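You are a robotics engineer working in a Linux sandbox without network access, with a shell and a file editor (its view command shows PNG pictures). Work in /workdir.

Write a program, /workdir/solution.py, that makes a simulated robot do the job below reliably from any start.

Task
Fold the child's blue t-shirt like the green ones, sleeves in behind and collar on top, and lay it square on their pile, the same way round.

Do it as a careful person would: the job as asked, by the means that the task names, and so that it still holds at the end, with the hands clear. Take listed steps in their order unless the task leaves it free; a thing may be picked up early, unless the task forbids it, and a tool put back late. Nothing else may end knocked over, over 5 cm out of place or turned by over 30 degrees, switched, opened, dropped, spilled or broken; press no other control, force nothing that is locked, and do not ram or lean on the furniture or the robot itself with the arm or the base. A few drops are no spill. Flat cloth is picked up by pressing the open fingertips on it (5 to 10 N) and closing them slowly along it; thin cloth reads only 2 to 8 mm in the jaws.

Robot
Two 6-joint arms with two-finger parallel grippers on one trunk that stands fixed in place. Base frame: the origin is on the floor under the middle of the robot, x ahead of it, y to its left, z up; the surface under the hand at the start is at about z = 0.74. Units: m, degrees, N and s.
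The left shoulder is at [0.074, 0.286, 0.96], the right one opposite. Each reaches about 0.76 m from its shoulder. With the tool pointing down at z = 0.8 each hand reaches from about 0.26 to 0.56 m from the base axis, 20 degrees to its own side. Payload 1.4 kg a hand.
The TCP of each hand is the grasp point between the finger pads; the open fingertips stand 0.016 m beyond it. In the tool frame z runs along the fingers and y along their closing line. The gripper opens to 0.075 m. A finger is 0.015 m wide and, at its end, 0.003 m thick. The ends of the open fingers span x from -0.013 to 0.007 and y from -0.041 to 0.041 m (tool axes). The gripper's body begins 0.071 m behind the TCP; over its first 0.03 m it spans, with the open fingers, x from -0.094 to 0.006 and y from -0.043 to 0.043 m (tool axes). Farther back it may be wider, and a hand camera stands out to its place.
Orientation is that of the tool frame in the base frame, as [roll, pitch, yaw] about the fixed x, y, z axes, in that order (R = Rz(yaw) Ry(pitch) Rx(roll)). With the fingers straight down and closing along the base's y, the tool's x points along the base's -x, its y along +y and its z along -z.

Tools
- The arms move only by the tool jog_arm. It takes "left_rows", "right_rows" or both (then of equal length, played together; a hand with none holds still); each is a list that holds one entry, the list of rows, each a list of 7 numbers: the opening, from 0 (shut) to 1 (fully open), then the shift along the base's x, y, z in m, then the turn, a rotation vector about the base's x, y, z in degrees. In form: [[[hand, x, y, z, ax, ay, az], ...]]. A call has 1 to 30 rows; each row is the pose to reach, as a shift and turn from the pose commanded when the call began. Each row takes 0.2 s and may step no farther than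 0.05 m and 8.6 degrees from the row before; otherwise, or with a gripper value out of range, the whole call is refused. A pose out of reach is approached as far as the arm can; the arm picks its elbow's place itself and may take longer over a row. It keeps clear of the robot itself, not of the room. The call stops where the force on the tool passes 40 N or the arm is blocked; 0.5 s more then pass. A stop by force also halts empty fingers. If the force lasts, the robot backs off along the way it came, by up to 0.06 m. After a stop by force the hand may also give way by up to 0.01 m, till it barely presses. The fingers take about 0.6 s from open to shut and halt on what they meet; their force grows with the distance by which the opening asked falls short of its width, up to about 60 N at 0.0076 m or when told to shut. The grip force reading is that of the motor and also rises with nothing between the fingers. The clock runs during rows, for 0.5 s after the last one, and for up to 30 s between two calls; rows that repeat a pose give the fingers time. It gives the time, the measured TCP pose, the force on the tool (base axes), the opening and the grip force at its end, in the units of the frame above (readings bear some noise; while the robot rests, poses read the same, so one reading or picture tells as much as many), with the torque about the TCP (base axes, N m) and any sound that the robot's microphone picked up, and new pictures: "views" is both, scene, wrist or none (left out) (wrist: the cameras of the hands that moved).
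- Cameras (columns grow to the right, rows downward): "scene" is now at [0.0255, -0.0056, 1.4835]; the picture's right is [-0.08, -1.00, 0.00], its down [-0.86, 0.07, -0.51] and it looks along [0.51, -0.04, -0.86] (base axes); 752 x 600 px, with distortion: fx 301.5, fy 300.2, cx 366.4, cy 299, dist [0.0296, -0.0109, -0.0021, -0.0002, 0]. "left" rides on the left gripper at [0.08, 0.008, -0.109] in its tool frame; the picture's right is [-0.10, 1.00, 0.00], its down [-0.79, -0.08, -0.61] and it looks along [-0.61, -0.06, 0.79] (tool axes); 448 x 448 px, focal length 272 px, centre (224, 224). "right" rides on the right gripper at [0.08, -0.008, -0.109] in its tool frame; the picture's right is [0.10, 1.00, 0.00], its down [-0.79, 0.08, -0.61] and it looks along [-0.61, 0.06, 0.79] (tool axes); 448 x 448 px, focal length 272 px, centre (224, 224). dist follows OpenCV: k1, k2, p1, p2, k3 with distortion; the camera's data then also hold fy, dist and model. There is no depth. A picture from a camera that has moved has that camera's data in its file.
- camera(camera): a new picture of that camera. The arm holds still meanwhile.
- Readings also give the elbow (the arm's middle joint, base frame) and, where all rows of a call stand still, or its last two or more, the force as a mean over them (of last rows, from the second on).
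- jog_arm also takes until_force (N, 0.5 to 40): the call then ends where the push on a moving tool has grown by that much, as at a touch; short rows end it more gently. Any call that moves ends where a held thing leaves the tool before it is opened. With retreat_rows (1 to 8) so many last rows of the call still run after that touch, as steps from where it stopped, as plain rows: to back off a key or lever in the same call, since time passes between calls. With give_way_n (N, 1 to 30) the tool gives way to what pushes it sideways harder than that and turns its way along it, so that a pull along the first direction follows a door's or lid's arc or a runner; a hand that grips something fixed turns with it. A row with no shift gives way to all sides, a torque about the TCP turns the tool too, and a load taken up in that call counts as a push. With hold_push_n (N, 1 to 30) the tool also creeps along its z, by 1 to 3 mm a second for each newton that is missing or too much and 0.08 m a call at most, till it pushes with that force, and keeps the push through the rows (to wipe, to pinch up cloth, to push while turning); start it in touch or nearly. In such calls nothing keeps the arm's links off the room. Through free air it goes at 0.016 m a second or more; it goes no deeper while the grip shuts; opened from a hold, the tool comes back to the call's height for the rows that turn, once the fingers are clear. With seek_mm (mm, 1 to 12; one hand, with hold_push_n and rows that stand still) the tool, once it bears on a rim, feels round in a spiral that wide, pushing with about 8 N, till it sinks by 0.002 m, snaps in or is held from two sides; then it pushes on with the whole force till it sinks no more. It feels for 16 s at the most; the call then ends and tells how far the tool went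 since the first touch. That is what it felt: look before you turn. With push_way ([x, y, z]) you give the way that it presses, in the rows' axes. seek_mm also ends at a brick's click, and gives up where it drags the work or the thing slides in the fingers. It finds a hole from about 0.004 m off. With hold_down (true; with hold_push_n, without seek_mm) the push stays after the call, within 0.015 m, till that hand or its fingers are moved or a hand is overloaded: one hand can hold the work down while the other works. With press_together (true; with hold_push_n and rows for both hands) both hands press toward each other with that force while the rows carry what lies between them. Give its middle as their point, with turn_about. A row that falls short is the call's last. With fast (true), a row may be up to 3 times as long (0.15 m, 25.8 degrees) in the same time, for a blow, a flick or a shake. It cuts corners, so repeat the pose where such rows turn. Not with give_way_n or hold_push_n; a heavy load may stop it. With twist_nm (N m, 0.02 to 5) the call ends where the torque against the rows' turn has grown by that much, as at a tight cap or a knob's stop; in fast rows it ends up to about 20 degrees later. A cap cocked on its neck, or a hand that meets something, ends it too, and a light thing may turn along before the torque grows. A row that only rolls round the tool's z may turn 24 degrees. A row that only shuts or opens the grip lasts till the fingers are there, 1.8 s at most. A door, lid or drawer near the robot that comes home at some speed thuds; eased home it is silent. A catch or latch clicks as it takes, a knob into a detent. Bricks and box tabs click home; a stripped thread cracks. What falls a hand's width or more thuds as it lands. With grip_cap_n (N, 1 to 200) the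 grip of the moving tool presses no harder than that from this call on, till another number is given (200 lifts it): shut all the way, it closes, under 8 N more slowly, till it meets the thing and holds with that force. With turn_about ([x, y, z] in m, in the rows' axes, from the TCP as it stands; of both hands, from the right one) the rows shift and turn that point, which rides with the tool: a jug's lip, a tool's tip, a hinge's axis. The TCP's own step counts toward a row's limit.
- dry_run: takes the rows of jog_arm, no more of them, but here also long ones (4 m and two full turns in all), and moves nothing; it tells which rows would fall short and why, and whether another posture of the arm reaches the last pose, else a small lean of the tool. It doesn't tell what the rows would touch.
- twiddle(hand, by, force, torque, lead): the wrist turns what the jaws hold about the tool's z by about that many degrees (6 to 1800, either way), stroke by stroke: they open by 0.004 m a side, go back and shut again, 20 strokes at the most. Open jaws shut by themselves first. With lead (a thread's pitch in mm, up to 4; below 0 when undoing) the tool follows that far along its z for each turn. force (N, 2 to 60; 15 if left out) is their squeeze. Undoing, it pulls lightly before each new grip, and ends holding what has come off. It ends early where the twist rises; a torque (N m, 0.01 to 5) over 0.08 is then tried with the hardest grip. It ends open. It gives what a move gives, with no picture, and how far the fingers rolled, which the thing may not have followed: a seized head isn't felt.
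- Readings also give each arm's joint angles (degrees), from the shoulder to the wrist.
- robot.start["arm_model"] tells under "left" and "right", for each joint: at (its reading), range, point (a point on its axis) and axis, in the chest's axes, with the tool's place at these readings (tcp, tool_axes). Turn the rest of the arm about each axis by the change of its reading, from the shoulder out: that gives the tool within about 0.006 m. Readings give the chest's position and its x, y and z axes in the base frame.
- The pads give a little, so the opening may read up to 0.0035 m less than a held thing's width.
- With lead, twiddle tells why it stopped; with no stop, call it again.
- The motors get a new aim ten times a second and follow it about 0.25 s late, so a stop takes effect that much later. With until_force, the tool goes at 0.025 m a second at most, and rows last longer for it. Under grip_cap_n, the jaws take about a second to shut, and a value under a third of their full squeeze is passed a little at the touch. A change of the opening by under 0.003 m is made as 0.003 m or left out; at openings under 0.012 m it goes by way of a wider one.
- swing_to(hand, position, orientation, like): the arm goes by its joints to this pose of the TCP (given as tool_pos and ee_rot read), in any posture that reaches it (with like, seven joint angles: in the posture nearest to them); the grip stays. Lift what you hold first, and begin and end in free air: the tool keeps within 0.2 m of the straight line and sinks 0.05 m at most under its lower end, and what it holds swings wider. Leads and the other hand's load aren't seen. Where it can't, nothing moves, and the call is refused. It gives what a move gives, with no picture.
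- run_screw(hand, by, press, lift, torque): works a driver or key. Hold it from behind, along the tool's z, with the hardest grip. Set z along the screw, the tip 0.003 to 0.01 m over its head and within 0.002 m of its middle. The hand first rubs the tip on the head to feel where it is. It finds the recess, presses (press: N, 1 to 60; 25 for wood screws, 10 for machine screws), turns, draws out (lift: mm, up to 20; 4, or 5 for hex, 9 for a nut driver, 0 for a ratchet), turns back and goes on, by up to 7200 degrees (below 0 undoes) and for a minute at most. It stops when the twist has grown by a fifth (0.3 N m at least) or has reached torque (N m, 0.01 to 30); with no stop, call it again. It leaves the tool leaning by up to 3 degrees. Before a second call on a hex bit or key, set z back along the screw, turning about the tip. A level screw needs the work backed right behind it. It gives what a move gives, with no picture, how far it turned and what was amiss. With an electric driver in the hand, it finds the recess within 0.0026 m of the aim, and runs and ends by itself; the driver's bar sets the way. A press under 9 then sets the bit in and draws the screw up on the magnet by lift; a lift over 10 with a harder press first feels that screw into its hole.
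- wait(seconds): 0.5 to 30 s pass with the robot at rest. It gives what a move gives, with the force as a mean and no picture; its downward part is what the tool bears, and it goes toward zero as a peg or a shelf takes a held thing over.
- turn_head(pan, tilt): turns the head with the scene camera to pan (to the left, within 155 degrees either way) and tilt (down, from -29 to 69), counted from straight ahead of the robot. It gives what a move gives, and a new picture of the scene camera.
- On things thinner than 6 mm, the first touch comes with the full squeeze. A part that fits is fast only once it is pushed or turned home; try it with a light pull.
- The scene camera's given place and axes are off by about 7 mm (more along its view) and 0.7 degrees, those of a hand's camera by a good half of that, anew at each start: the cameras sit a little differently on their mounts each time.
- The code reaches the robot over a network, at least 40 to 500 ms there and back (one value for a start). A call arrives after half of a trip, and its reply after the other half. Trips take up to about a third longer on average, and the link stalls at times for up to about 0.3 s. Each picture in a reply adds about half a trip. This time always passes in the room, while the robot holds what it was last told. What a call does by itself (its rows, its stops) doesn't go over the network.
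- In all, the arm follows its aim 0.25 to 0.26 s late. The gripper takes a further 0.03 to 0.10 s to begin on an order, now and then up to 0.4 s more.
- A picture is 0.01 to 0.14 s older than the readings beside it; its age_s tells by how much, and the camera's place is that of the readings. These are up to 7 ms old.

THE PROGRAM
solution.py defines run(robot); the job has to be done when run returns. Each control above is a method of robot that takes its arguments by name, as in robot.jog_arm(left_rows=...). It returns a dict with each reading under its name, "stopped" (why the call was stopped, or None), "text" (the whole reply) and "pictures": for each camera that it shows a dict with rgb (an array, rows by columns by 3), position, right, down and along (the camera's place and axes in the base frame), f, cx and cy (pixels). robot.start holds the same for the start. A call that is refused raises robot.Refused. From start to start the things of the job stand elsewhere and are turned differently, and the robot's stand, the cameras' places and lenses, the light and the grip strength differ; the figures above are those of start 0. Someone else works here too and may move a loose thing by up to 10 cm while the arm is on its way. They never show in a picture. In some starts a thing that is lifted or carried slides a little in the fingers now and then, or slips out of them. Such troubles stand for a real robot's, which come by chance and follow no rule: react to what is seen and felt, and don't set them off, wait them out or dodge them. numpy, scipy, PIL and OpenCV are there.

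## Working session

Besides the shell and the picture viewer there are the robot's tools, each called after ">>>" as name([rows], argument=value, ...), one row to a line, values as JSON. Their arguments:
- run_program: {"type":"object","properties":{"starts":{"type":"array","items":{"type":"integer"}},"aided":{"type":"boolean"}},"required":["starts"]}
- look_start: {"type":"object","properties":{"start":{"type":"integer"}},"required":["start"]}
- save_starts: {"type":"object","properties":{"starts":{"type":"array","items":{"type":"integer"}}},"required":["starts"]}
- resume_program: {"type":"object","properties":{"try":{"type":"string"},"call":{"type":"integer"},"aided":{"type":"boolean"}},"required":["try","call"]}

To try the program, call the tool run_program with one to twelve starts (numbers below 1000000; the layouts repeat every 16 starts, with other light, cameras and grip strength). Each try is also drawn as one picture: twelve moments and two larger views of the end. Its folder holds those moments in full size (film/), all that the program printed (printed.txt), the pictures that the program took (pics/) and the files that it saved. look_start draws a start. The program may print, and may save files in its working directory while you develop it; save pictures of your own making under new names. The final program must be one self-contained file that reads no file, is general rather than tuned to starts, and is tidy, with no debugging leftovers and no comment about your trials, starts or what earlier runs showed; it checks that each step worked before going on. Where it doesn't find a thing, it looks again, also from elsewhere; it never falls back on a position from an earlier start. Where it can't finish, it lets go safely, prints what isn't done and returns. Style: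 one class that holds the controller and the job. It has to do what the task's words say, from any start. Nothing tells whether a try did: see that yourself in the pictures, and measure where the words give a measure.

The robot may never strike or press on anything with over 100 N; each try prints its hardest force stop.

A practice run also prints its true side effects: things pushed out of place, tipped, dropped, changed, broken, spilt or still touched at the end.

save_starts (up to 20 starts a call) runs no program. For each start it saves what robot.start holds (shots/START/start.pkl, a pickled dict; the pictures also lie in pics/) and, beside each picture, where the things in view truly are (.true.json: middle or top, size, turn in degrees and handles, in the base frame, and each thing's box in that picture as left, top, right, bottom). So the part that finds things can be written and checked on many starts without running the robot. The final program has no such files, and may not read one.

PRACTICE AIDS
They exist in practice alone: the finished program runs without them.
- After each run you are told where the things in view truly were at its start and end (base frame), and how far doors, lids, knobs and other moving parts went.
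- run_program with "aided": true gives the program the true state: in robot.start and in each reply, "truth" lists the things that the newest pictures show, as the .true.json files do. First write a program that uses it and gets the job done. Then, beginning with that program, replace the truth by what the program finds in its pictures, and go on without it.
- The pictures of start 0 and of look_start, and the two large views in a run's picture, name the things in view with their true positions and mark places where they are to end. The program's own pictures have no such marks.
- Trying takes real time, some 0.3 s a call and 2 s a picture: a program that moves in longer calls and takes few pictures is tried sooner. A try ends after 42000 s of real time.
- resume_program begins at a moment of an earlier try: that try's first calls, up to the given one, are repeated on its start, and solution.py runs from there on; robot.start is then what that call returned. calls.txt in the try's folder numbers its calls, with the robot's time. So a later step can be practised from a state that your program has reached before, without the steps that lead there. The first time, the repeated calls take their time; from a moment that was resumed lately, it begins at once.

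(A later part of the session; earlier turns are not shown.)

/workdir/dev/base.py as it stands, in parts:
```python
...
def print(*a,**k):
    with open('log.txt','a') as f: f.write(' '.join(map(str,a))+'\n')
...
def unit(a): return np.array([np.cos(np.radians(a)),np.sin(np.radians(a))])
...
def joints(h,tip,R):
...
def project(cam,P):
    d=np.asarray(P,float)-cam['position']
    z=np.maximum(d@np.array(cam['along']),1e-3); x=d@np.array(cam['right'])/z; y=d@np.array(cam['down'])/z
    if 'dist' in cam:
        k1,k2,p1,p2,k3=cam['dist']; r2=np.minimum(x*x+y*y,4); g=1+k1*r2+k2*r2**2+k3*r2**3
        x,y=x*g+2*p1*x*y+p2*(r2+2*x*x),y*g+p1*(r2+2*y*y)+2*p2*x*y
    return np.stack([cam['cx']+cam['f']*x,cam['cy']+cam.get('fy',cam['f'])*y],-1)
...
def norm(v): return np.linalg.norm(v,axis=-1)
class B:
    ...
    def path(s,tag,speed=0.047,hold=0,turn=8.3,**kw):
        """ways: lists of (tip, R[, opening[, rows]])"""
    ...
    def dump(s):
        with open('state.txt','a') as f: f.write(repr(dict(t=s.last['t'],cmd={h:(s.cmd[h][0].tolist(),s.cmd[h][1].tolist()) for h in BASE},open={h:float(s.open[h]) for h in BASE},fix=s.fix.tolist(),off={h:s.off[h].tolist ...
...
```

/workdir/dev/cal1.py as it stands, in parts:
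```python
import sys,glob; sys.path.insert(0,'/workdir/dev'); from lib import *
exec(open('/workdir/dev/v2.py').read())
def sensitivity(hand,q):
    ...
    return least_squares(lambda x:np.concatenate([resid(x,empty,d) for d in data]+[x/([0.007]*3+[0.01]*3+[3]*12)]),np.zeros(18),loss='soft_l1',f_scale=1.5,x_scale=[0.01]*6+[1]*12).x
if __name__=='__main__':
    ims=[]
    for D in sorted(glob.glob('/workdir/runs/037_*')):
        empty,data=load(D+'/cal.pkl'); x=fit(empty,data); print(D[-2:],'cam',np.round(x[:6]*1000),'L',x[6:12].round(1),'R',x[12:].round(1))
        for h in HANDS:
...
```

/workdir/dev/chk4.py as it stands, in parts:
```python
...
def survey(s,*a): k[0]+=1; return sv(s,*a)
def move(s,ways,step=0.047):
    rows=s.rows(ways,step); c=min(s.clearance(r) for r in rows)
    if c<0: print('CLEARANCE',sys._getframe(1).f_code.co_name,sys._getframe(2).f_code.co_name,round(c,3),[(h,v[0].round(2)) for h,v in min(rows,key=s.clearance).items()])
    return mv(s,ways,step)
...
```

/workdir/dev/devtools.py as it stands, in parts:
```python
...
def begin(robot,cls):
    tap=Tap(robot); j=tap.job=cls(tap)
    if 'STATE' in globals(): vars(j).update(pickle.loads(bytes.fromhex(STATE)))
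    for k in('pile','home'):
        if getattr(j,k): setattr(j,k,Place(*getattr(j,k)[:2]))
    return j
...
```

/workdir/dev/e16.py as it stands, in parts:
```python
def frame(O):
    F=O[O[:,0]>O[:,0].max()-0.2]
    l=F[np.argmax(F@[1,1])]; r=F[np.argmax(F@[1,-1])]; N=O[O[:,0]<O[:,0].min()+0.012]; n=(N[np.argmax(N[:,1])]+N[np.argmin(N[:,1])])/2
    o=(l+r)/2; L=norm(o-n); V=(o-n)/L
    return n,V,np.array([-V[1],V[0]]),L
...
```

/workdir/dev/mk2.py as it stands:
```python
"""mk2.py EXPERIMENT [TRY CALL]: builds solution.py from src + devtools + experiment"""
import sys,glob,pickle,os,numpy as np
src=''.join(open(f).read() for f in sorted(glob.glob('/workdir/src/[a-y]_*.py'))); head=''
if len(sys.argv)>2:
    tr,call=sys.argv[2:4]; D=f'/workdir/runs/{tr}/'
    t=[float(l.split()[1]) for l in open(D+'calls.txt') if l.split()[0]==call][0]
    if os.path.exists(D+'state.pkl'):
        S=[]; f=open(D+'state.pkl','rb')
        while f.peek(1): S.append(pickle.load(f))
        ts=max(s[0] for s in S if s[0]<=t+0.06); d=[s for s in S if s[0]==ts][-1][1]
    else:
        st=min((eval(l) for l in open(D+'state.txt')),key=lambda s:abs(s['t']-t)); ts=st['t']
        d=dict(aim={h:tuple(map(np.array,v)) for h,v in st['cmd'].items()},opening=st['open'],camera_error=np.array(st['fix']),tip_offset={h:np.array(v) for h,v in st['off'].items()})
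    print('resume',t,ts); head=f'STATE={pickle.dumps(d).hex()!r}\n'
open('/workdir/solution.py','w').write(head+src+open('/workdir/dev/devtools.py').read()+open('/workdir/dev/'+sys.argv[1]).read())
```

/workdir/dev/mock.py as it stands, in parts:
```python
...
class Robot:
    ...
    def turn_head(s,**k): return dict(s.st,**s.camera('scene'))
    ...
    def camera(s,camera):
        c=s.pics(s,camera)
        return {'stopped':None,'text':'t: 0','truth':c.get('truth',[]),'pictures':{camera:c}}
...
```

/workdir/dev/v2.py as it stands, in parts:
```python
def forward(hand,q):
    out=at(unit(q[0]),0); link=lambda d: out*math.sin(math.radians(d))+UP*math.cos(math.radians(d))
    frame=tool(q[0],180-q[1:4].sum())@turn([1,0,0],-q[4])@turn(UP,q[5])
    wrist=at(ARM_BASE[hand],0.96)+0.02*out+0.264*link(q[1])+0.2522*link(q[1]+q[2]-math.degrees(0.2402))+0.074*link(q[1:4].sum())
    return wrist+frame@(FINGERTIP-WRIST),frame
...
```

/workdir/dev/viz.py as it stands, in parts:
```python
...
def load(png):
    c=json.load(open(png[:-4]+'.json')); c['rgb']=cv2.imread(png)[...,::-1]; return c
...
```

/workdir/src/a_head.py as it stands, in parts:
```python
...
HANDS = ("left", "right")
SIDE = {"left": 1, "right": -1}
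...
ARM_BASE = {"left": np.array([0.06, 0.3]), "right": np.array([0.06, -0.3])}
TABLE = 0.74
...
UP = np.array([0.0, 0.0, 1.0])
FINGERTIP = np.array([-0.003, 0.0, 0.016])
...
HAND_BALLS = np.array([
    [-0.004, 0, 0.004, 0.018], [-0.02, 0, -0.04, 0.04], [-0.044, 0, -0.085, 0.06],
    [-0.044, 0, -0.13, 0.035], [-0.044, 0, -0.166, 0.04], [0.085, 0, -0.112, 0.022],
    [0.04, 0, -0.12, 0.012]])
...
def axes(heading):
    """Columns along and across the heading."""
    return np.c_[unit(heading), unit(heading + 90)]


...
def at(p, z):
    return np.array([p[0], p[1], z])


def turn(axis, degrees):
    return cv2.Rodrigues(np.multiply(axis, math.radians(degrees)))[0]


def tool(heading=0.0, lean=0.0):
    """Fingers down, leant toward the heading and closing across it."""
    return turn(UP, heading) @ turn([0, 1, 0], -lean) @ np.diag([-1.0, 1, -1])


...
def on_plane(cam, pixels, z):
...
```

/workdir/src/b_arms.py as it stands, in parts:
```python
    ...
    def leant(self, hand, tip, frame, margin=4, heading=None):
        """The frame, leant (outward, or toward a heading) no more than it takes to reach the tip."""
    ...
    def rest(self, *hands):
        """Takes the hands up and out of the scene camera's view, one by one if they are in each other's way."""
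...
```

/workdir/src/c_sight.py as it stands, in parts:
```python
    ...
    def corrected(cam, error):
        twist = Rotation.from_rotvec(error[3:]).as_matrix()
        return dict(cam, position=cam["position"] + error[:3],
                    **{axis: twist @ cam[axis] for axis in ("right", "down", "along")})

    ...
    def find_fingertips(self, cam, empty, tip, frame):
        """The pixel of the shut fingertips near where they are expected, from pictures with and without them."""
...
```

View /workdir/tmp/r.png

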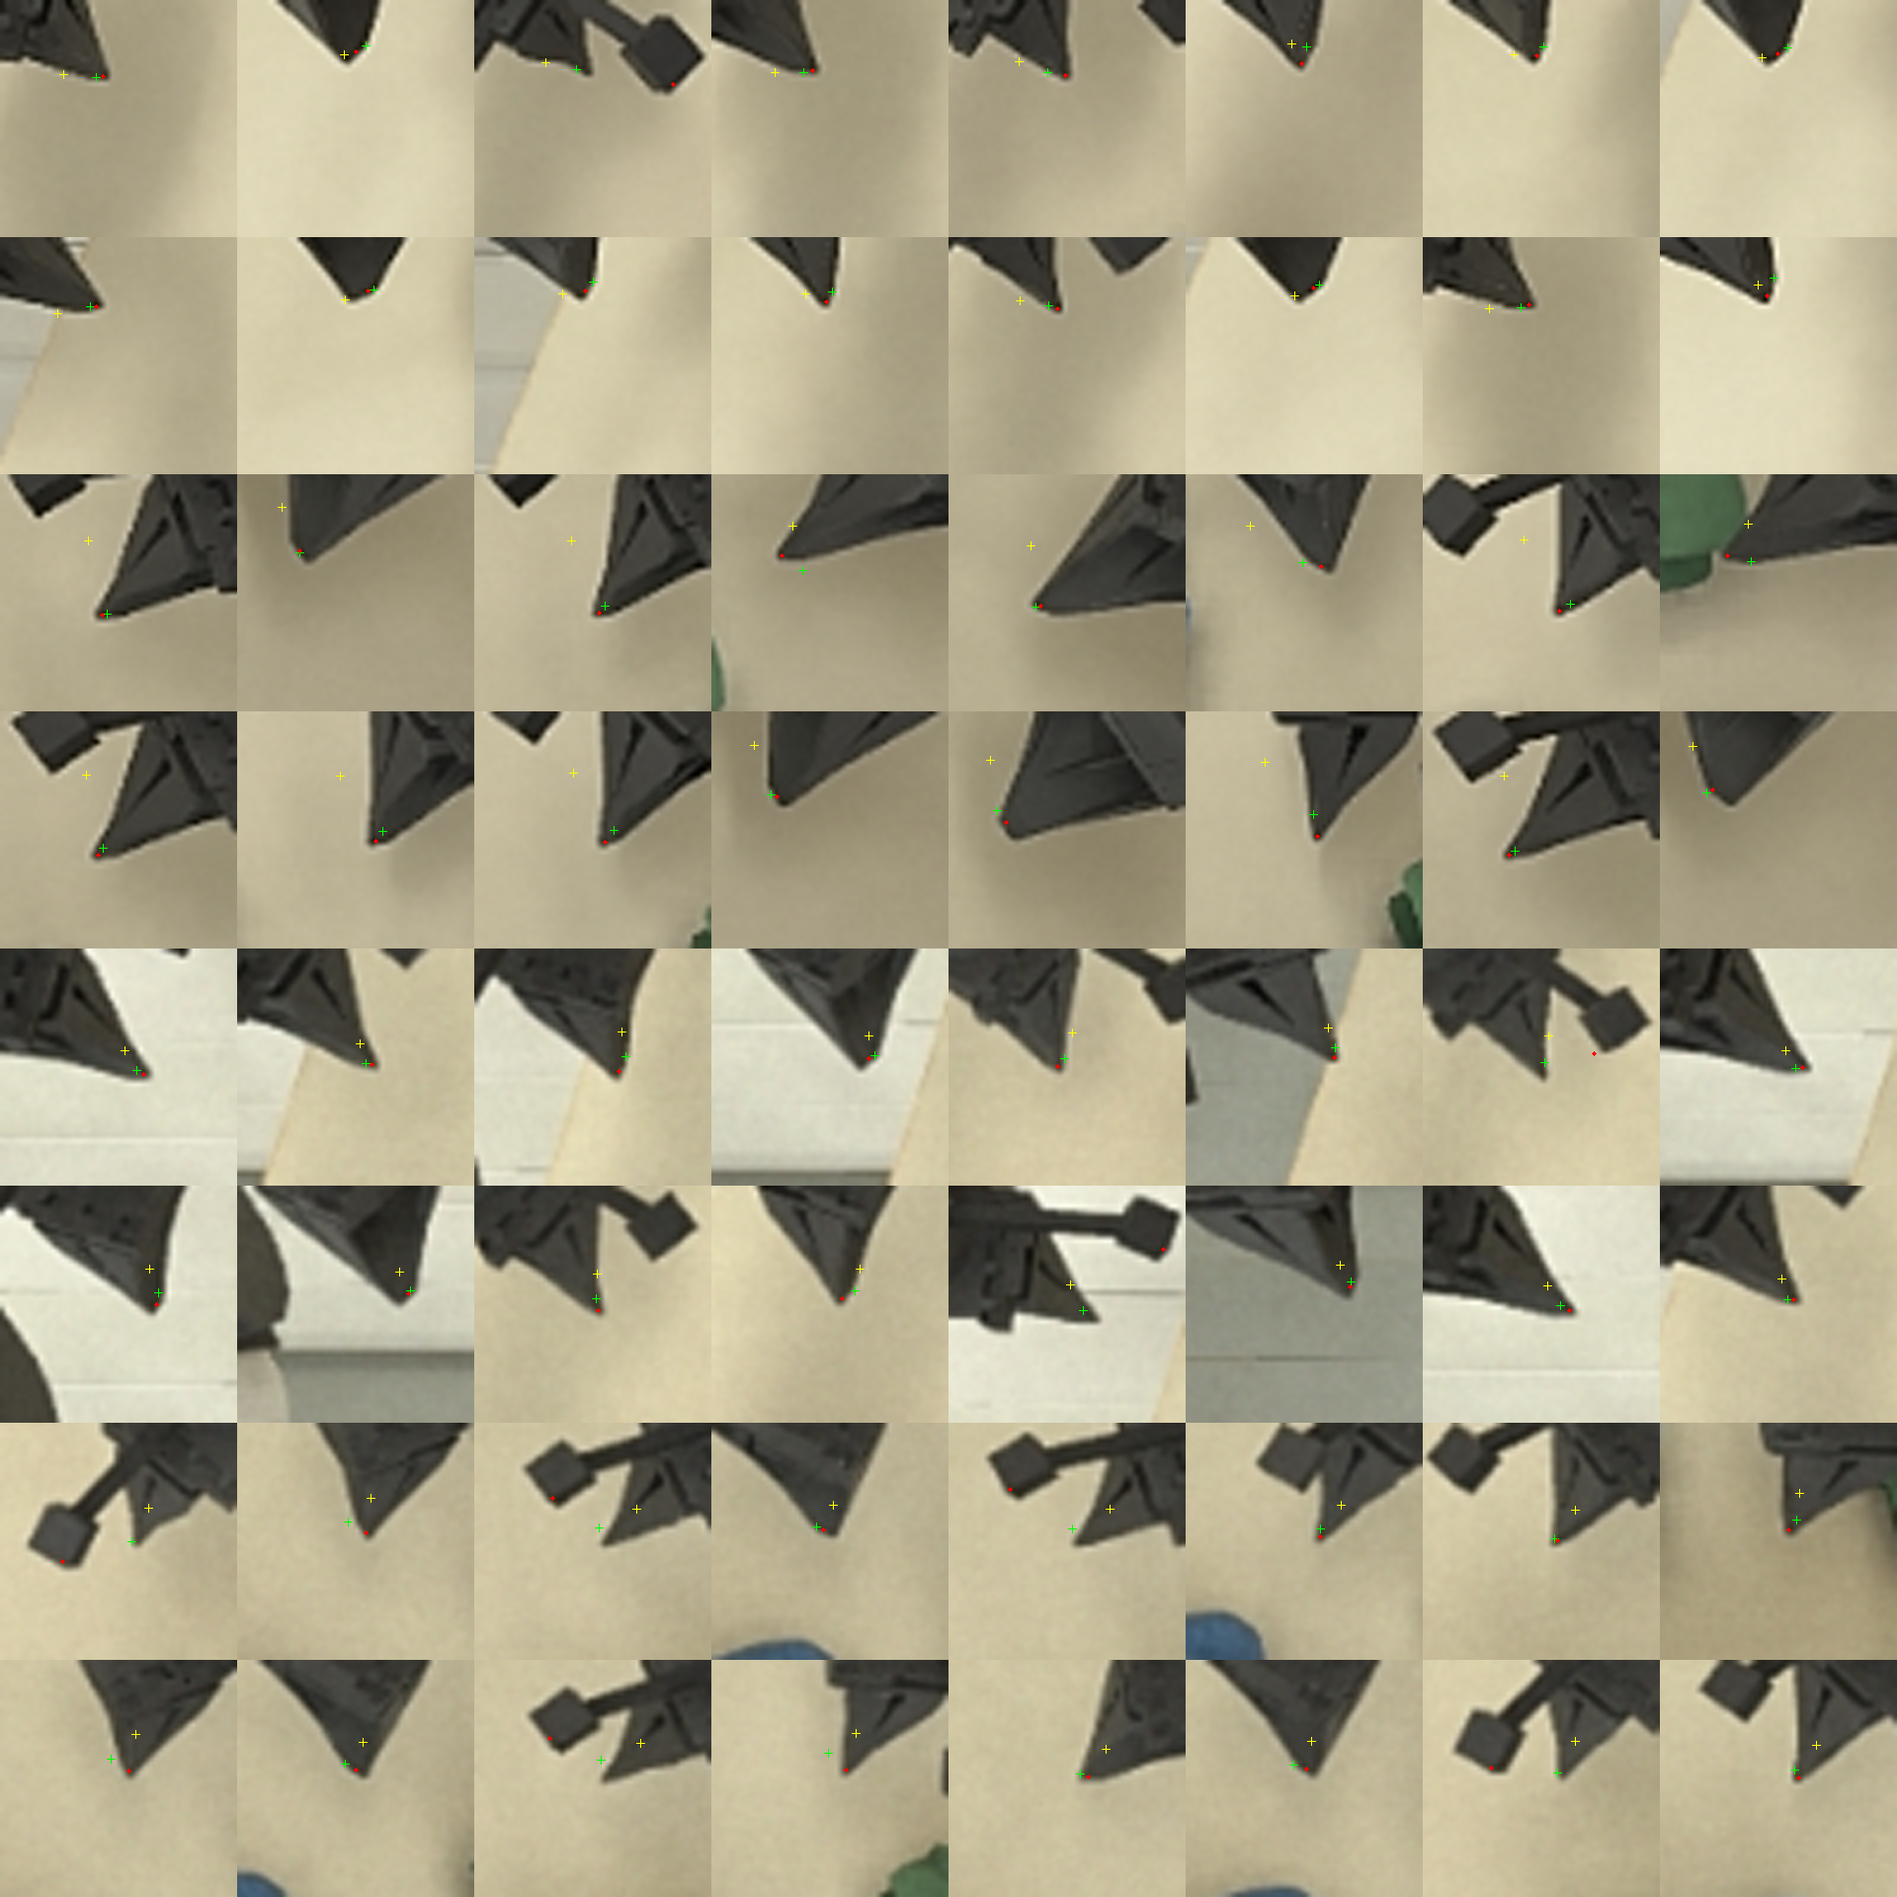

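```bash
cd /workdir; cat > dev/cal2.py <<'EOF'
import sys,glob; sys.path.insert(0,'/workdir/dev'); from lib import *
exec(open('/workdir/dev/v2.py').read())
N=14
def true(y,hand,q):
    t0,f0=forward(hand,q); r=norm(t0[:2]-ARM_BASE[hand])
    t,f=forward(hand,q+y[:6]+np.array([0,y[12]*(np.sin(np.radians(q[1]))-0.5),0,y[13]*np.sin(np.radians(q[1:4].sum())),0,0])); return t+f@y[6:9]+y[9:12],f
def resid(x,empty,d):
    k=HANDS.index(d['hand']); t,f=true(x[6+N*k:6+N*k+N],d['hand'],d['Q'])
    if d['touch']: return np.array([(t[2]-0.007*abs(f[2,0])-TABLE)/0.0015])
    if d['px'] is None: return np.zeros(0)
    return (project(empty,t+EDGE*f[:,0])-d['px'])/1.2
EDGE=0.005
def fit(empty,data,sig):
    s=np.array([0.007]*3+[0.01]*3+sig*2); free=s>0
    def full(z): x=np.zeros(len(s)); x[free]=z*s[free]; return x
    def F(z):
        x=full(z); c=j.corrected(empty,x[:6]); return np.concatenate([resid(x,c,d) for d in data]+[z])
    r=least_squares(F,np.zeros(free.sum()),loss='soft_l1',f_scale=1.5); return full(r.x),r.cost
def clean(D):
    empty,data=load(D+'/cal.pkl')
    for d in data: d['Q']=j.joints(d['hand'],d['tip'],d['frame'])[0]
    data=[d for d in data if d['touch'] or norm(project(empty,d['tip']+d['frame']@(HAND_BALLS[5,:3]-FINGERTIP))-d['px'])>13]
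    x,_=fit(empty,data,[3]*6+[0.015]*6+[1,1]); c=j.corrected(empty,x[:6])
    return empty,[d for d in data if norm(resid(x,c,d))<5]
if __name__=='__main__':
  for D in sorted(glob.glob('/workdir/runs/037_*')):
    empty,data=clean(D); print(D[-2:],len(data))
    for nm,sig in(('joints',[3]*6+[0]*8),('j+tool',[3]*6+[0.015]*3+[0]*5),('j+base',[3]*6+[0]*3+[0.015]*3+[0,0]),('tool+base',[0]*6+[0.015]*6+[0,0]),('all',[3]*6+[0.015]*6+[1,1])):
        x,c=fit(empty,data,sig); m=np.array([1]*6+[1000]*6+[1,1])
        print(f'  {nm:10s}{c:6.1f} cam',np.round(x[:6]*1000).astype(int),'L',(x[6:6+N]*m)[np.array(sig)>0].round(1),'R',(x[6+N:]*m)[np.array(sig)>0].round(1))
EOF
time python dev/cal2.py
```

```text
51 45
  joints      12.0 cam [-10  -3   5 -12   1 -12] L [-0.3  0.4 -0.5  1.   0.2  3.7] R [-0.5  0.6 -0.6  2.1  1.5  0.9]
  j+tool      10.2 cam [-10  -3   4 -13   2 -12] L [-0.1  0.5 -0.1  0.6 -0.7  0.1 -0.5  4.2 -3.3] R [-0.4  0.6 -0.   1.4  1.2  0.   0.3  1.1 -2.7]
  j+base      10.0 cam [ -4  -1   4 -12  -1  -1] L [ 0.1  0.4 -0.2  0.7 -0.2  3.7  5.1  6.1  1.5] R [ 0.3  0.5  0.1  1.6  1.3  1.1 13.3  0.9  1.6]
  tool+base   13.3 cam [ -4  -1   9 -14  -2  -7] L [ 0.   3.7 -6.   9.   4.4 -6.9] R [  1.3   1.3 -14.1  10.4   0.4 -15.7]
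  all          7.9 cam [ -3  -1   5 -12   0  -1] L [ 0.2  0.3  0.2  0.1 -0.8  0.1 -0.3  4.1 -6.   4.1  5.9 -3.4  0.   0.2] R [ 0.3  0.2  0.7  0.7  1.2  0.   0.2  1.  -8.6 12.4  0.5 -6.1 -0.1  0.2]
54 46
  joints      16.4 cam [-3  3 -3 13  0 12] L [ 2.2  0.7 -0.7  3.8 -2.6  0.8] R [ 0.7  0.5 -1.   0.   2.1 -1.8]
  j+tool      14.4 cam [-3  3 -3 13  0 12] L [ 2.1  0.7  0.   3.1 -2.6  0.  -1.   0.6 -2.7] R [ 0.8  0.5  0.  -1.3  2.  -0.1 -0.8 -2.3 -3.7]
  j+base      11.4 cam [-1  2  2 11 -1  0] L [ 1.4  0.8 -0.1  2.8 -2.6  0.2  8.6  1.9  2.8] R [  0.6   0.8  -0.1  -2.2   2.1  -1.5  -1.6 -11.2   4.6]
  tool+base   35.2 cam [-2 -4  5 29 -1 -3] L [  1.4  -0.7 -14.2   6.5  14.4 -17.3] R [-0.5 -0.2 -2.3  4.   4.2 -1.8]
  all         10.6 cam [-1  2  2 11  0  0] L [ 1.2  0.5  0.5  2.5 -2.5 -0.  -1.   0.2 -5.   8.4  2.  -2.   0.   0.2] R [  0.6   0.6  -0.1  -2.1   2.1  -0.   -0.2  -1.5  -0.6  -2.2 -10.8   3.3   0.2  -0. ]
57 47
  joints      53.5 cam [-20   5   1 -17  12 -18] L [-1.6 -0.4  0.5 -0.5  0.7  1.8] R [-2.3  3.1 -4.6 10.6  3.5 -6.2]
  j+tool      48.9 cam [-21   3   2 -15  10 -19] L [-1.4 -0.3  1.7 -2.7  0.1  0.1  0.6  2.5 -4.7] R [-2.8  2.8 -6.4 12.3  4.  -0.3  0.3 -6.3  9.6]
  j+base      40.8 cam [ -6   2   0 -19   8   0] L [-0.5 -0.1  1.2 -2.2  0.1  1.8  8.6 -1.2  4.2] R [ -1.2   2.   -6.8  13.2   4.3  -6.3  21.7  -7.3 -17.1]
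  tool+base   87.0 cam [ -9   9  16 -45   3 -13] L [  2.    1.2  10.4  25.3 -16.   11.5] R [  1.2  -7.1 -20.7  19.6 -33.9 -24.1]
  all         38.0 cam [ -6   1   0 -17   9   0] L [-0.5  0.1  1.5 -3.  -0.2  0.1  0.3  2.1 -3.1  7.5 -0.2  3.3 -0.3  0.3] R [ -1.2   1.5  -6.1  13.    4.4  -0.1  -0.8  -5.7  -4.1  21.6  -5.7 -21.7   0.4   0.1]
58 40
  joints      14.6 cam [-12  -4   6   7   6   9] L [ 0.5  0.5 -0.6  3.8 -1.7  0.7] R [ 0.5  0.3  0.4  0.6 -1.5 -0.6]
  j+tool      10.4 cam [-11  -3   5   6   6  10] L [ 0.6  0.6 -0.1  3.2 -1.9  0.  -0.7  1.1 -2.9] R [ 0.3  0.6  1.9 -1.5 -0.5 -0.  -0.7 -1.2 -8.2]
  j+base       9.1 cam [-4 -2  2  8  2  1] L [ 0.   0.  -1.   5.  -1.4  0.5 14.2  2.3 -6. ] R [-0.5  0.9  1.3 -0.9 -0.6 -1.3  5.   5.3  7.6]
  tool+base   23.6 cam [-3 -3 12 16  5  7] L [  0.5   1.  -23.4   6.7   8.7 -25. ] R [ 0.4 -2.1 -5.1  7.4  4.8 -8.7]
  all          7.4 cam [-3 -2  2  8  3  1] L [ -0.1  -0.1  -0.1   3.9  -1.1   0.   -1.    0.6 -11.8  13.2   1.9 -14.9  -0.2   0.3] R [-0.5  0.8  1.5 -1.3 -0.5 -0.  -0.6 -1.4 -6.3  3.7  5.6  1.8  0.   0.2]
59 44
  joints      12.8 cam [-2 -2 -3  0  0 -3] L [-0.3  0.1 -0.2 -0.1 -0.2 -3.7] R [-1.4  0.9 -0.6  2.9  2.6 -1.5]
  j+tool       9.6 cam [-1 -2 -3 -2  1 -3] L [-0.5  0.4  0.8 -1.   0.2 -0.1 -1.6 -3.9 -7.2] R [-1.3  0.9 -0.1  2.1  2.5 -0.1 -0.3 -2.1 -2.5]
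  j+base      10.9 cam [ 0 -1 -2 -1  1  0] L [-0.1  1.1  0.6 -1.4 -0.1 -4.2 -0.1  1.8 10.8] R [-1.2  0.9 -0.5  2.8  2.6 -1.4  2.2  0.9  0.3]
  tool+base   31.3 cam [-1  1  4 -9 -1  1] L [-0.7 -4.2 -2.2  4.   1.  -2. ] R [  3.   -3.5  -7.7   2.7  -5.2 -11. ]
  all          8.0 cam [ 0 -1 -3 -3  1  0] L [-0.5  0.6  0.8 -1.3  0.2 -0.2 -1.4 -4.5 -2.8 -1.6  2.5  5.9  0.4  0.4] R [-1.1  0.5 -0.   2.2  2.8 -0.1 -0.7 -2.  -4.9  1.7 -0.2 -4.6  0.1  0.5]
60 42
  joints      19.5 cam [-7 -5  5  2 10 14] L [ 0.7  1.  -1.3  5.6  1.9  1.7] R [ 1.3  0.5 -0.5  0.8  0.4 -0.9]
  j+tool      14.5 cam [-7 -4  5  0 10 12] L [ 0.6  1.   0.2  4.1  1.5  0.1 -2.4  1.8 -6.2] R [ 1.4  0.6  0.5 -0.7  0.1 -0.  -0.7 -0.8 -4.6]
  j+base      15.7 cam [-3 -2  4  4  5  1] L [ 0.3  0.8 -0.2  4.9  1.9  1.8 14.4  2.8  2.7] R [ 0.5  0.7  0.5 -0.7 -0.1 -0.5  3.   5.7  5.1]
  tool+base   30.7 cam [-3 -6  9 15  1 -1] L [ -0.9   5.4 -22.9   6.3  15.  -23.8] R [-0.4 -0.9 -2.7  7.3 11.3 -4.1]
  all         10.9 cam [-3 -1  2  2  7  1] L [  0.1   0.1   1.4   3.5   1.9   0.1  -2.7   2.6 -15.7  11.2   0.7 -11.2  -0.1   0.8] R [ 0.6  0.5  0.5 -0.4 -0.  -0.  -0.7 -0.6 -1.8  2.   5.8  2.2  0.2  0. ]
real	1m52.322s
user	1m50.291s
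sys	0m0.099s
```

```bash
cd /workdir; cat > dev/cal3.py <<'EOF'
import sys,glob; sys.path.insert(0,'/workdir/dev'); import cal2; from cal2 import *
import os
if not os.path.exists('/workdir/tmp/clean.pkl'): pickle.dump({D[-2:]:clean(D) for D in sorted(glob.glob('/workdir/runs/037_*'))},open('/workdir/tmp/clean.pkl','wb'))
C=load('/workdir/tmp/clean.pkl')
for s,h in(('57','right'),('60','left')):
    empty,data=C[s]; f=open(f'/workdir/runs/035_start{s}/state.pkl','rb')
    while f.peek(1): S=pickle.load(f)[1]
    cam=j.corrected(empty,S['camera_error'])
    for d in sorted(data,key=lambda d:(d['touch'],d['Q'][5])):
        if d['hand']==h:
            q=d['Q']; print(s,d['touch'],q.round(),'pitch',round(180-q[1:4].sum()),d['tip'],((on_plane(cam,d['px'],d['tip'][2])[0]-(d['tip']+0.005*d['frame'][:,0])[:2])@axes(q[0])*1000).round() if d['px'] is not None else '')
EOF
python dev/cal3.py
```

```text
57 0 [-32.  54.  52.  67.  27. -75.] pitch 7 [ 0.514 -0.532  0.851] [-43.  23.]
57 0 [-24.  30.  91.  58.   0. -59.] pitch 0 [ 0.388 -0.481  0.853] [-17.  27.]
57 0 [-26.  30.  92.  58.   0. -33.] pitch 0 [ 0.371 -0.48   0.853] [-16.  25.]
57 0 [-29.  37.  81.  62.   0. -31.] pitch 0 [ 0.389 -0.51   0.853] [-21.  23.]
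57 0 [ 23.  45.  68.  67.   0. -27.] pitch 0 [ 0.453 -0.154  0.853] [-12.   2.]
57 0 [10. 57. 46. 69.  0.  9.] pitch 8 [ 0.538 -0.209  0.849] [-32.  12.]
57 0 [-34.  31.  90.  58.   0.  54.] pitch 0 [ 0.39  -0.48   0.853] [-21.  27.]
57 0 [-23.  58.  46.  56.   1.  57.] pitch 20 [ 0.591 -0.486  0.85 ] [-54.  21.]
57 0 [-34.  11. 119.  50.   0.  61.] pitch 0 [ 0.311 -0.424  0.853] [-19.  27.]
57 0 [-17.  59.  44.  59.   1.  61.] pitch 18 [ 0.604 -0.429  0.851] [-52.  20.]
57 0 [ 5. 58. 46. 71.  0. 66.] pitch 5 [ 0.557 -0.215  0.847] [-32.  14.]
57 0 [-14.  59.  44.  59.   1.  70.] pitch 18 [ 0.618 -0.398  0.851] [-48.  20.]
57 0 [ 0. 58. 45. 65.  1. 74.] pitch 12 [ 0.599 -0.256  0.85 ] [-39.  15.]
57 0 [15. 57. 48. 57.  1. 79.] pitch 18 [ 0.595 -0.114  0.85 ] [-36.  14.]
57 0 [ 9. 58. 46. 75. -0. 80.] pitch 2 [ 0.543 -0.181  0.847] [-30.  12.]
57 0 [-30.  56.  47.  74.   0.  88.] pitch 2 [ 0.516 -0.513  0.853] [-42.  17.]
57 1 [ 23.  20. 139.  16.  28. -81.] pitch 5 [ 0.286 -0.146  0.746] [26. 14.]
57 1 [-40.  29. 122.   9.  21. -45.] pitch 20 [ 0.376 -0.518  0.756] [-30.  33.]
57 1 [-28.  59.  68.  52.  -0. -43.] pitch 1 [ 0.449 -0.535  0.743] [-28.  22.]
57 1 [ 15.  60.  66.  53.   0. -16.] pitch 1 [ 0.492 -0.196  0.739] [-18.   6.]
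57 1 [56. 49. 87. 14. -2.  4.] pitch 30 [0.359 0.133 0.756] [31. -5.]
57 1 [60. 67. 51. 55. -1.  8.] pitch 7 [0.305 0.133 0.74 ] [-18. -17.]
57 1 [62. 65. 55. 37. -5. 13.] pitch 23 [0.334 0.195 0.752] [5. 3.]
57 1 [53. 65. 54. 54. -6. 46.] pitch 7 [0.357 0.109 0.743] [-49.  34.]
60 0 [  5.  59.  43.  66.  -1. -85.] pitch 12 [0.611 0.301 0.852] [-22.  -2.]
60 0 [  4.  57.  46.  77.   0. -85.] pitch 0 [0.551 0.298 0.849] [-16.   0.]
60 0 [  6.  59.  43.  66.  -1. -81.] pitch 12 [0.608 0.315 0.852] [-23.  -1.]
60 0 [ 23.  35.  85.  60.  -0. -81.] pitch 0 [0.453 0.42  0.853] [-15.  -5.]
60 0 [ -8.  58.  44.  70.  -1. -67.] pitch 8 [0.565 0.186 0.853] [-18.  -0.]
60 0 [  4.  50.  60.  71.  -0. -56.] pitch 0 [0.509 0.295 0.848] [-12.  -3.]
60 0 [-15.  22. 105.  53.  -0.  -4.] pitch 0 [0.359 0.216 0.852] [-9.  4.]
60 0 [-13.  40.  75.  64.  -0.  10.] pitch 0 [0.451 0.216 0.853] [-6.  3.]
60 0 [ 6. 57. 45. 61.  0. 20.] pitch 16 [0.585 0.367 0.852] [-16.  -1.]
60 0 [19. 46. 66. 68. -0. 20.] pitch 0 [0.453 0.452 0.85 ] [-8. -4.]
60 0 [15. 59. 44. 62.  0. 30.] pitch 15 [0.568 0.457 0.848] [-16.  -3.]
60 0 [12. 46. 66. 68. -0. 42.] pitch 0 [0.475 0.415 0.85 ] [-4. -5.]
60 0 [26. 49. 61. 70. -0. 51.] pitch 0 [0.444 0.524 0.851] [-6. -8.]
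60 1 [ -2.  30. 123.  20.  28. -77.] pitch 6 [0.398 0.338 0.743] [-16.   8.]
60 1 [  2.  69.  50.  51.  36. -76.] pitch 10 [0.598 0.391 0.747] [-3.  8.]
60 1 [  2.  68.  51.  42.  28. -55.] pitch 19 [0.624 0.373 0.748] [-10.   6.]
60 1 [ 18.  38. 108.  16.  24. -53.] pitch 17 [0.449 0.469 0.746] [-10.  10.]
60 1 [ -1.  51.  84.  20.  15. -31.] pitch 25 [0.58  0.319 0.748] [-90. -58.]
60 1 [-63.  68.  54.  15.  -4.   5.] pitch 43 [ 0.342 -0.284  0.762] [ 59. -23.]
60 1 [-2. 59. 68. 52. -0. 83.] pitch 1 [0.54  0.323 0.74 ] [ 21. -62.]
60 1 [ -9.  54.  76.  48. -28.  90.] pitch 1 [0.514 0.18  0.747] [  8. -12.]
```

```bash
cd /workdir; cat > dev/cal4.py <<'EOF'
import sys,glob; sys.path.insert(0,'/workdir/dev'); from lib import *
exec(open('/workdir/dev/v2.py').read())
C=load('/workdir/tmp/clean.pkl'); FAR={'51':(13,19),'54':(21,3),'57':(7,29),'58':(20,10),'59':(6,18),'60':(19,9)}
def resid(x,cam,d):
    k=HANDS.index(d['hand']); t,f=forward(d['hand'],d['Q']+x[6+6*k:12+6*k])
    if d['touch']: return np.array([(t[2]-0.007*abs(f[2,0])-TABLE)/0.002])
    return (project(cam,t+f@EDGE)-d['px'])/1.0
EDGE=np.array([0.005,0,-0.003])
def fit(empty,data,ref=None):
    def F(x):
        c=j.corrected(empty,x[:6]); r=[resid(x,c,d) for d in data]+[x/([0.007]*3+[0.01]*3+[3,3,5,8,4,4]*2)]
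        if ref is not None: r+=[(forward(h,ref+x[6+6*k:12+6*k])[0]-forward(h,ref)[0])/0.005 for k,h in enumerate(HANDS)]
        return np.concatenate(r)
    r=least_squares(F,np.zeros(18),loss='soft_l1',f_scale=1.5,x_scale=[0.01]*6+[1]*12); return r.x,r.cost
if __name__=='__main__':
  for s,(empty,data) in C.items():
    ref=j.joints('left',np.array([0.36,0.3,0.8]),tool())[0]
    for nm,dd,rf in(('all',data,None),('all+ref',data,ref),('vis+ref',[d for d in data if not d['touch']],ref)):
        x,c=fit(empty,dd,rf); print(s,nm,round(c,1),'cam',np.round(x[:6]*1000).astype(int))
        for k,h in enumerate(HANDS):
            dq=x[6+6*k:12+6*k]; o=''
            for r,z in((0.25,0.96),(0.33,0.96),(0.3,0.74),(0.4,0.74),(0.5,0.74),(0.65,0.74)):
                t=at(ARM_BASE[h]+[r,0],z); q=j.joints(h,t,j.leant(h,t,tool()))[0]; o+=f' {np.round((forward(h,q+dq)[0]-t)*1000).astype(int)}'
            print('    ',h[0],dq.round(1),o,'far',4-FAR[s][k],'touch',np.round([resid(x,None,d)[0]*2 for d in data if d['touch'] and d['hand']==h]).astype(int))
EOF
time python dev/cal4.py
```

```text
51 all 11.3 cam [-10  -4   7 -12   2 -13]
     l [-0.4  0.4 -0.5  1.3 -0.2  4.5]  [-3  1  1] [-4  0  1] [-3  1  0] [-4  0  0] [-4 -1 -1] [-4 -2 -4] far -9 touch [-1  0  0 -1  0 -1  1  1]
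     r [-0.5  0.6 -0.5  2.4  1.2  1.4]  [-8  3  2] [-8  2  1] [-9  2  0] [-9  2  0] [-10   1  -2] [-9  0 -8] far -15 touch [-1  2  1 -1 -1 -2 -1  2]
51 all+ref 12.3 cam [ -9  -4   8 -13   3 -13]
     l [-0.4  0.5 -0.7  1.2 -0.1  4.4]  [-2  1  2] [-2  0  1] [-2  1  0] [-2  0  0] [-3 -1 -1] [-3 -2 -3] far -9 touch [-1  0  0  0  0 -1  1  1]
     r [-0.5  0.8 -0.9  2.3  1.1  1.1]  [-6  2  2] [-6  1  1] [-6  2  0] [-7  1 -1] [-8  0 -2] [-7 -1 -8] far -15 touch [-1  2  1 -1 -1 -1 -1  2]
51 vis+ref 10.0 cam [ -8  -3   7 -13   5 -13]
     l [-0.4  0.8 -0.7  1.3 -0.1  4.3]  [-2  1  1] [-2  1  0] [-3  1 -1] [-4  0 -2] [-5 -1 -3] [-4 -2 -6] far -9 touch [-3 -2 -3 -2 -3 -3 -2 -1]
     r [-0.4  1.  -0.9  2.3  0.8  1.5]  [-6  2  1] [-6  1  0] [-7  2 -1] [-8  1 -2] [-9  0 -4] [ -8  -1 -10] far -15 touch [-3  0 -1 -2 -3 -3 -3  1]
54 all 14.9 cam [-3  2 -1 14  1 12]
     l [ 2.3  0.8 -0.8  4.1 -3.1  1.3]  [-15   0   4] [-15   3   2] [-15   2   2] [-16   6   1] [-17  10  -1] [-16  16 -12] far -17 touch [ 0  0 -1 -1 -2  1  3 -1]
     r [ 0.7  0.4 -0.8  0.3  2.3 -2.5]  [2 9 2] [ 2 10  1] [ 3 10  0] [ 3 11  0] [ 1 12  0] [ 1 14  0] far 1 touch [-3 -2  1  0  0  2  1 -1]
54 all+ref 18.5 cam [-3 -1 -1 16  1  7]
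     l [ 1.9  1.  -1.1  3.8 -3.3  1.5]  [-12  -1   4] [-12   1   2] [-12   0   1] [-13   4   0] [-15   7  -2] [-13  12 -12] far -17 touch [ 0  0 -1 -1 -1  1  3 -1]
     r [ 0.4  0.3 -0.7  0.4  2.1 -2.5]  [1 6 2] [1 7 1] [2 7 0] [1 7 0] [0 8 0] [0 9 0] far 1 touch [-3 -2  1  0  0  2  1 -1]
54 vis+ref 14.1 cam [-2 -2 -2 18  2  6]
     l [ 1.9  1.1 -1.   3.6 -3.4  1.7]  [-11  -2   2] [-11   1   1] [-12   0   0] [-13   3  -1] [-15   6  -4] [-14  11 -13] far -17 touch [-1 -1 -2 -2 -3 -1  1 -3]
     r [ 0.2  0.5 -1.1  1.3  2.3 -2.3]  [-1  7  3] [-1  7  2] [0 7 1] [-1  7  1] [-2  8  0] [-2  8 -2] far 1 touch [-5 -2  1  0 -1  3  0  0]
57 all 50.2 cam [-15   2   4 -13  18 -23]
     l [-2.  -0.4  0.7 -1.2  0.6  2.3]  [ 2 -5 -2] [ 2 -8 -1] [ 2 -7  0] [  2 -11   0] [  3 -14   1] [  3 -20   3] far -3 touch [ 0  0  1 -1  5 -2  0 -1]
     r [-2.9  3.6 -5.4 12.2  4.6 -6.9]  [-28  -2  18] [-30  -6  13] [-26  -4   7] [-31  -9   5] [-39 -14  -1] [-36 -22 -29] far -25 touch [ 0  1 -6  0 -1  5 -4  6]
57 all+ref 57.2 cam [-16   7   6 -18  17 -16]
     l [-1.5 -0.6  1.  -1.2  1.1  2.1]  [ 1 -1 -2] [ 1 -4 -1] [ 0 -3  0] [ 1 -5  0] [ 2 -8  1] [  2 -12   3] far -3 touch [ 0  0  1 -2  5 -2  0  0]
     r [-2.4  3.7 -5.7 11.2  4.6 -7.4]  [-23   0  17] [-25  -3  12] [-20  -2   6] [-25  -6   4] [-34 -10  -2] [-31 -16 -26] far -25 touch [ 0  1 -4  0 -1  6 -3  6]
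57 vis+ref 42.1 cam [-14   2   4  -9  18 -23]
     l [-2.  -0.9  0.8 -1.   1.   3.1]  [ 1 -4  0] [ 1 -6  1] [ 2 -5  2] [ 3 -9  3] [  4 -13   4] [  3 -18   8] far -3 touch [4 2 5 1 9 0 4 1]
     r [-3.2  4.7 -5.1  9.7  5.1 -7.1]  [-19  -2  10] [-21  -6   3] [-21  -4  -1] [-26 -10  -5] [-34 -15 -12] [-32 -23 -37] far -25 touch [-10 -10 -13 -11 -12  -1 -14   1]
58 all 13.6 cam [-11  -4   7   8   6  12]
     l [ 0.8  0.6 -0.8  4.3 -2.2  1.6]  [-15  -3   4] [-16  -1   3] [-15  -2   3] [-16   0   2] [-17   1   0] [-15   3 -11] far -16 touch [ 0  0  0 -1  3 -1 -1]
     r [ 0.6  0.1  0.8  0.1 -0.7 -1.4]  [-4 -1 -3] [-4  0 -4] [-7  0 -2] [-7  1 -3] [-6  2 -4] [-5  3 -7] far -6 touch [ 0 -3  0  0  1  0  1 -3]
58 all+ref 16.7 cam [-8 -5  9 10  7 12]
     l [ 0.9  0.8 -1.1  3.8 -2.1  1.8]  [-12  -2   4] [-12  -1   3] [-12  -1   2] [-13   0   1] [-14   2  -1] [-13   4 -10] far -16 touch [ 0  0  0 -1  3  0 -1]
     r [ 0.6  0.5  0.2  0.1 -0.6 -1.5]  [-1 -1 -2] [-1  0 -3] [-4  0 -3] [-4  1 -4] [-3  2 -5] [-3  3 -7] far -6 touch [ 0 -3  1  0  2  0  2 -3]
58 vis+ref 11.7 cam [-9 -4  9  6  4 17]
     l [ 1.3  1.  -0.6  2.6 -2.4  2.2]  [-8 -1  0] [-9  1 -1] [-10   1  -1] [-11   3  -3] [-12   5  -5] [-11   9 -13] far -16 touch [-4 -5 -3 -5 -1 -4 -5]
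     r [ 0.7 -0.2  0.7 -0.7 -0.7 -1.8]  [ 0  0 -2] [ 0  1 -2] [-2  0 -1] [-1  2 -2] [ 0  3 -2] [ 0  5 -1] far -6 touch [ 3 -2  5  2  6  2  6 -1]
59 all 11.3 cam [-2 -2 -1 -1 -1 -3]
     l [-0.4  0.  -0.  -0.1 -0.3 -4.2]  [ 1 -6  0] [ 1 -6  0] [ 1 -6  0] [ 1 -6  0] [ 1 -7  0] [ 0 -8  0] far -2 touch [ 3 -2  0 -2 -1 -1  3  0]
     r [-1.5  0.8 -0.5  2.9  3.1 -2.6]  [-10   2   1] [-11   0   0] [-12   1   0] [-12  -2  -1] [-13  -5  -3] [-12  -8 -12] far -14 touch [ 0  0  0  2 -1 -1  1  0]
59 all+ref 13.3 cam [-2 -1  0 -2  0  0]
     l [-0.1 -0.   0.1 -0.2 -0.1 -4.1]  [ 0 -4  0] [ 0 -4  0] [ 0 -4  0] [ 0 -4  0] [ 0 -4  0] [ 0 -4  0] far -2 touch [ 3 -2  0 -2 -1 -1  3  0]
     r [-1.2  1.  -0.8  2.8  3.  -2.8]  [-8  3  2] [-9  1  0] [-10   2   0] [-10  -1  -1] [-12  -3  -4] [-11  -6 -11] far -14 touch [ 0 -1  0  1  0 -1  1  0]
59 vis+ref 9.5 cam [-3  1  0 -4 -2  1]
     l [ 0.  -0.1  0.2 -0.3 -0.  -4. ]  [ 0 -3 -1] [ 1 -3 -1] [ 0 -3  0] [ 0 -3  0] [ 1 -3  0] [ 0 -3  0] far -2 touch [ 3 -2  0 -2 -1 -1  3 -1]
     r [-1.2  0.8 -0.4  2.1  3.2 -3.2]  [-7  3  0] [-7  1 -1] [-9  2 -1] [-9  0 -2] [-10  -2  -4] [ -9  -6 -11] far -14 touch [-1 -1  1  1  0 -2  2 -1]
60 all 19.9 cam [-7 -5  9  2 10 14]
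     l [ 1.   1.  -1.4  5.9  0.9  3.2]  [-20   9   7] [-20  10   5] [-19  10   4] [-20  12   3] [-23  13   0] [-20  16 -14] far -15 touch [-1 -1  3  2 -2 -1  0  0]
     r [ 1.4  0.4 -0.3  0.4  0.2 -1.2]  [0 6 0] [ 0  8 -1] [-1  7 -1] [-1 10 -1] [-2 12 -2] [-2 16 -3] far -5 touch [ 1 -2  0 -2  1 -2  2  0]
60 all+ref 24.6 cam [ -6 -10   8   6   9   6]
     l [ 0.3  1.3 -2.   5.1  0.6  3.7]  [-13   6   7] [-14   6   5] [-12   6   3] [-14   7   2] [-17   7  -1] [-15   8 -12] far -15 touch [-1 -2  5  2 -2 -1  0 -1]
     r [ 0.8  0.4 -0.4  0.7 -0.3 -1. ]  [-1  2  0] [-1  3  0] [-1  3 -1] [-2  4 -1] [-2  6 -2] [-2  8 -3] far -5 touch [ 1 -2  0 -1  0 -1  2  0]
60 vis+ref 15.7 cam [ -8 -10   5   4   4   5]
     l [ 1.8  1.3 -1.   3.3 -4.3 10. ]  [-9  1  1] [-9  3  0] [-11   2  -1] [-12   5  -3] [-14   8  -5] [-12  13 -14] far -15 touch [ -8  -9   4   2  -6  -6 -10  -7]
     r [ 0.8  0.2 -0.1  0.3 -0.5 -0.7]  [-1  1  0] [-1  2 -1] [-2  2 -1] [-2  3 -1] [-2  5 -1] [-2  7 -3] far -5 touch [ 1 -2  1 -1  1 -1  3 -1]
real	0m17.972s
user	0m18.088s
sys	0m0.067s
```

```bash
cd /workdir; cat > dev/v3.py <<'EOF'
def run(robot):
    j=begin(robot,ShirtFolder); j.rest(*HANDS); j.reading=robot.turn_head(pan=0,tilt=58); O=j.survey(); empty=j.cam; data=[]
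    for hand in HANDS:
        s=SIDE[hand]; seq=[(r,32,0,0,0) for r in(0.4,0.28,0.34,0.4,0.44,0.48,0.44,0.4,0.34,0.28,0.4)]
        seq+=[(0.4,32,p,0,0) for p in(-10,-5,0,5,10,20,40,20,10,5,0,-5)]+[(0.4,32,0,y,0) for y in(0,10,30,10,0,-10,-30,-10,0)]
        seq+=[(0.4,a,0,0,0) for a in(42,32,22,32)]+[(0.4,32,0,0,r) for r in(45,90,0,-45,-90,0)]+[(r,32,50,0,-70) for r in(0.45,0.55,0.62,0.67,0.62,0.55,0.45)]
        for r,a,p,y,ro in seq:
            tip=at(ARM_BASE[hand]+r*unit(a*s),0.86); frame=tool(a*s,p)@turn([1,0,0],-y*s)@turn(UP,ro*s)
            j.move({hand:[(tip,frame,0.0),(tip,frame,0.0,2)]})
            cam=robot.camera(camera='scene')['pictures']['scene']; edge=j.tip(hand)+0.01*j.frame(hand)[:,0]
            px=j.find_fingertips(cam,empty,edge,j.frame(hand)); u,v=np.clip(project(cam,edge).astype(int),40,[711,559])
            data.append(dict(hand=hand,cmd=(r,a,p,y,ro),tip=j.tip(hand),frame=j.frame(hand),px=px,o=(u-40,v-40),crop=cam['rgb'][v-40:v+40,u-40:u+40].copy()))
        j.rest(hand)
    pickle.dump((empty,data),open('cal.pkl','wb'))
EOF
python dev/mk2.py v3.py; time python dev/chk4.py 9 runs/035_start57/p001* 2>&1 | grep -v "^run<"
```

```text
 ok 173.3
real	0m4.726s
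user	0m4.826s
sys	0m0.104s
```

>>> run_program(starts=[57,60], aided=true)

```text
start 57: the program ran to its end; ended at 212 s after 201 calls; force stops 0; side effects: none; picture: runs/038_start57/film.png
truly, at the start (base frame, m): blue t-shirt middle [0.454, -0.022, 0.766], its own corners (two of the hem, then the upper outer ends) [[0.472, -0.027, 0.741], [0.432, 0.027, 0.741], [0.407, 0.06, 0.745], [0.527, -0.089, 0.741]], the middle of its top edge [0.442, 0.092, 0.741], 24% lying open; folded green t-shirt middle [0.462, -0.37, 0.771], turned -86.0 degrees; folded green t-shirt middle [0.462, -0.365, 0.75], turned -89.0 degrees
truly, at the end (base frame, m): blue t-shirt middle [0.454, -0.022, 0.766], its own corners (two of the hem, then the upper outer ends) [[0.472, -0.027, 0.741], [0.432, 0.027, 0.741], [0.407, 0.06, 0.745], [0.527, -0.089, 0.741]], the middle of its top edge [0.442, 0.092, 0.741], 24% lying open; folded green t-shirt middle [0.462, -0.37, 0.771], turned -86.0 degrees; folded green t-shirt middle [0.462, -0.365, 0.75], turned -89.0 degrees

start 60: the program ran to its end; ended at 212 s after 201 calls; force stops 0; side effects: none; picture: runs/038_start60/film.png
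truly, at the start (base frame, m): blue t-shirt middle [0.433, -0.046, 0.766], its own corners (two of the hem, then the upper outer ends) [[0.452, -0.049, 0.741], [0.407, 0.0, 0.741], [0.378, 0.031, 0.745], [0.513, -0.105, 0.741]], the middle of its top edge [0.409, 0.066, 0.741], 24% lying open; folded green t-shirt middle [0.536, -0.441, 0.771], turned -117.0 degrees; folded green t-shirt middle [0.534, -0.432, 0.75], turned -120.0 degrees
truly, at the end (base frame, m): blue t-shirt middle [0.433, -0.046, 0.766], its own corners (two of the hem, then the upper outer ends) [[0.452, -0.049, 0.741], [0.407, 0.0, 0.741], [0.378, 0.031, 0.745], [0.513, -0.105, 0.741]], the middle of its top edge [0.409, 0.066, 0.741], 24% lying open; folded green t-shirt middle [0.536, -0.441, 0.771], turned -117.0 degrees; folded green t-shirt middle [0.534, -0.432, 0.75], turned -120.0 degrees
```

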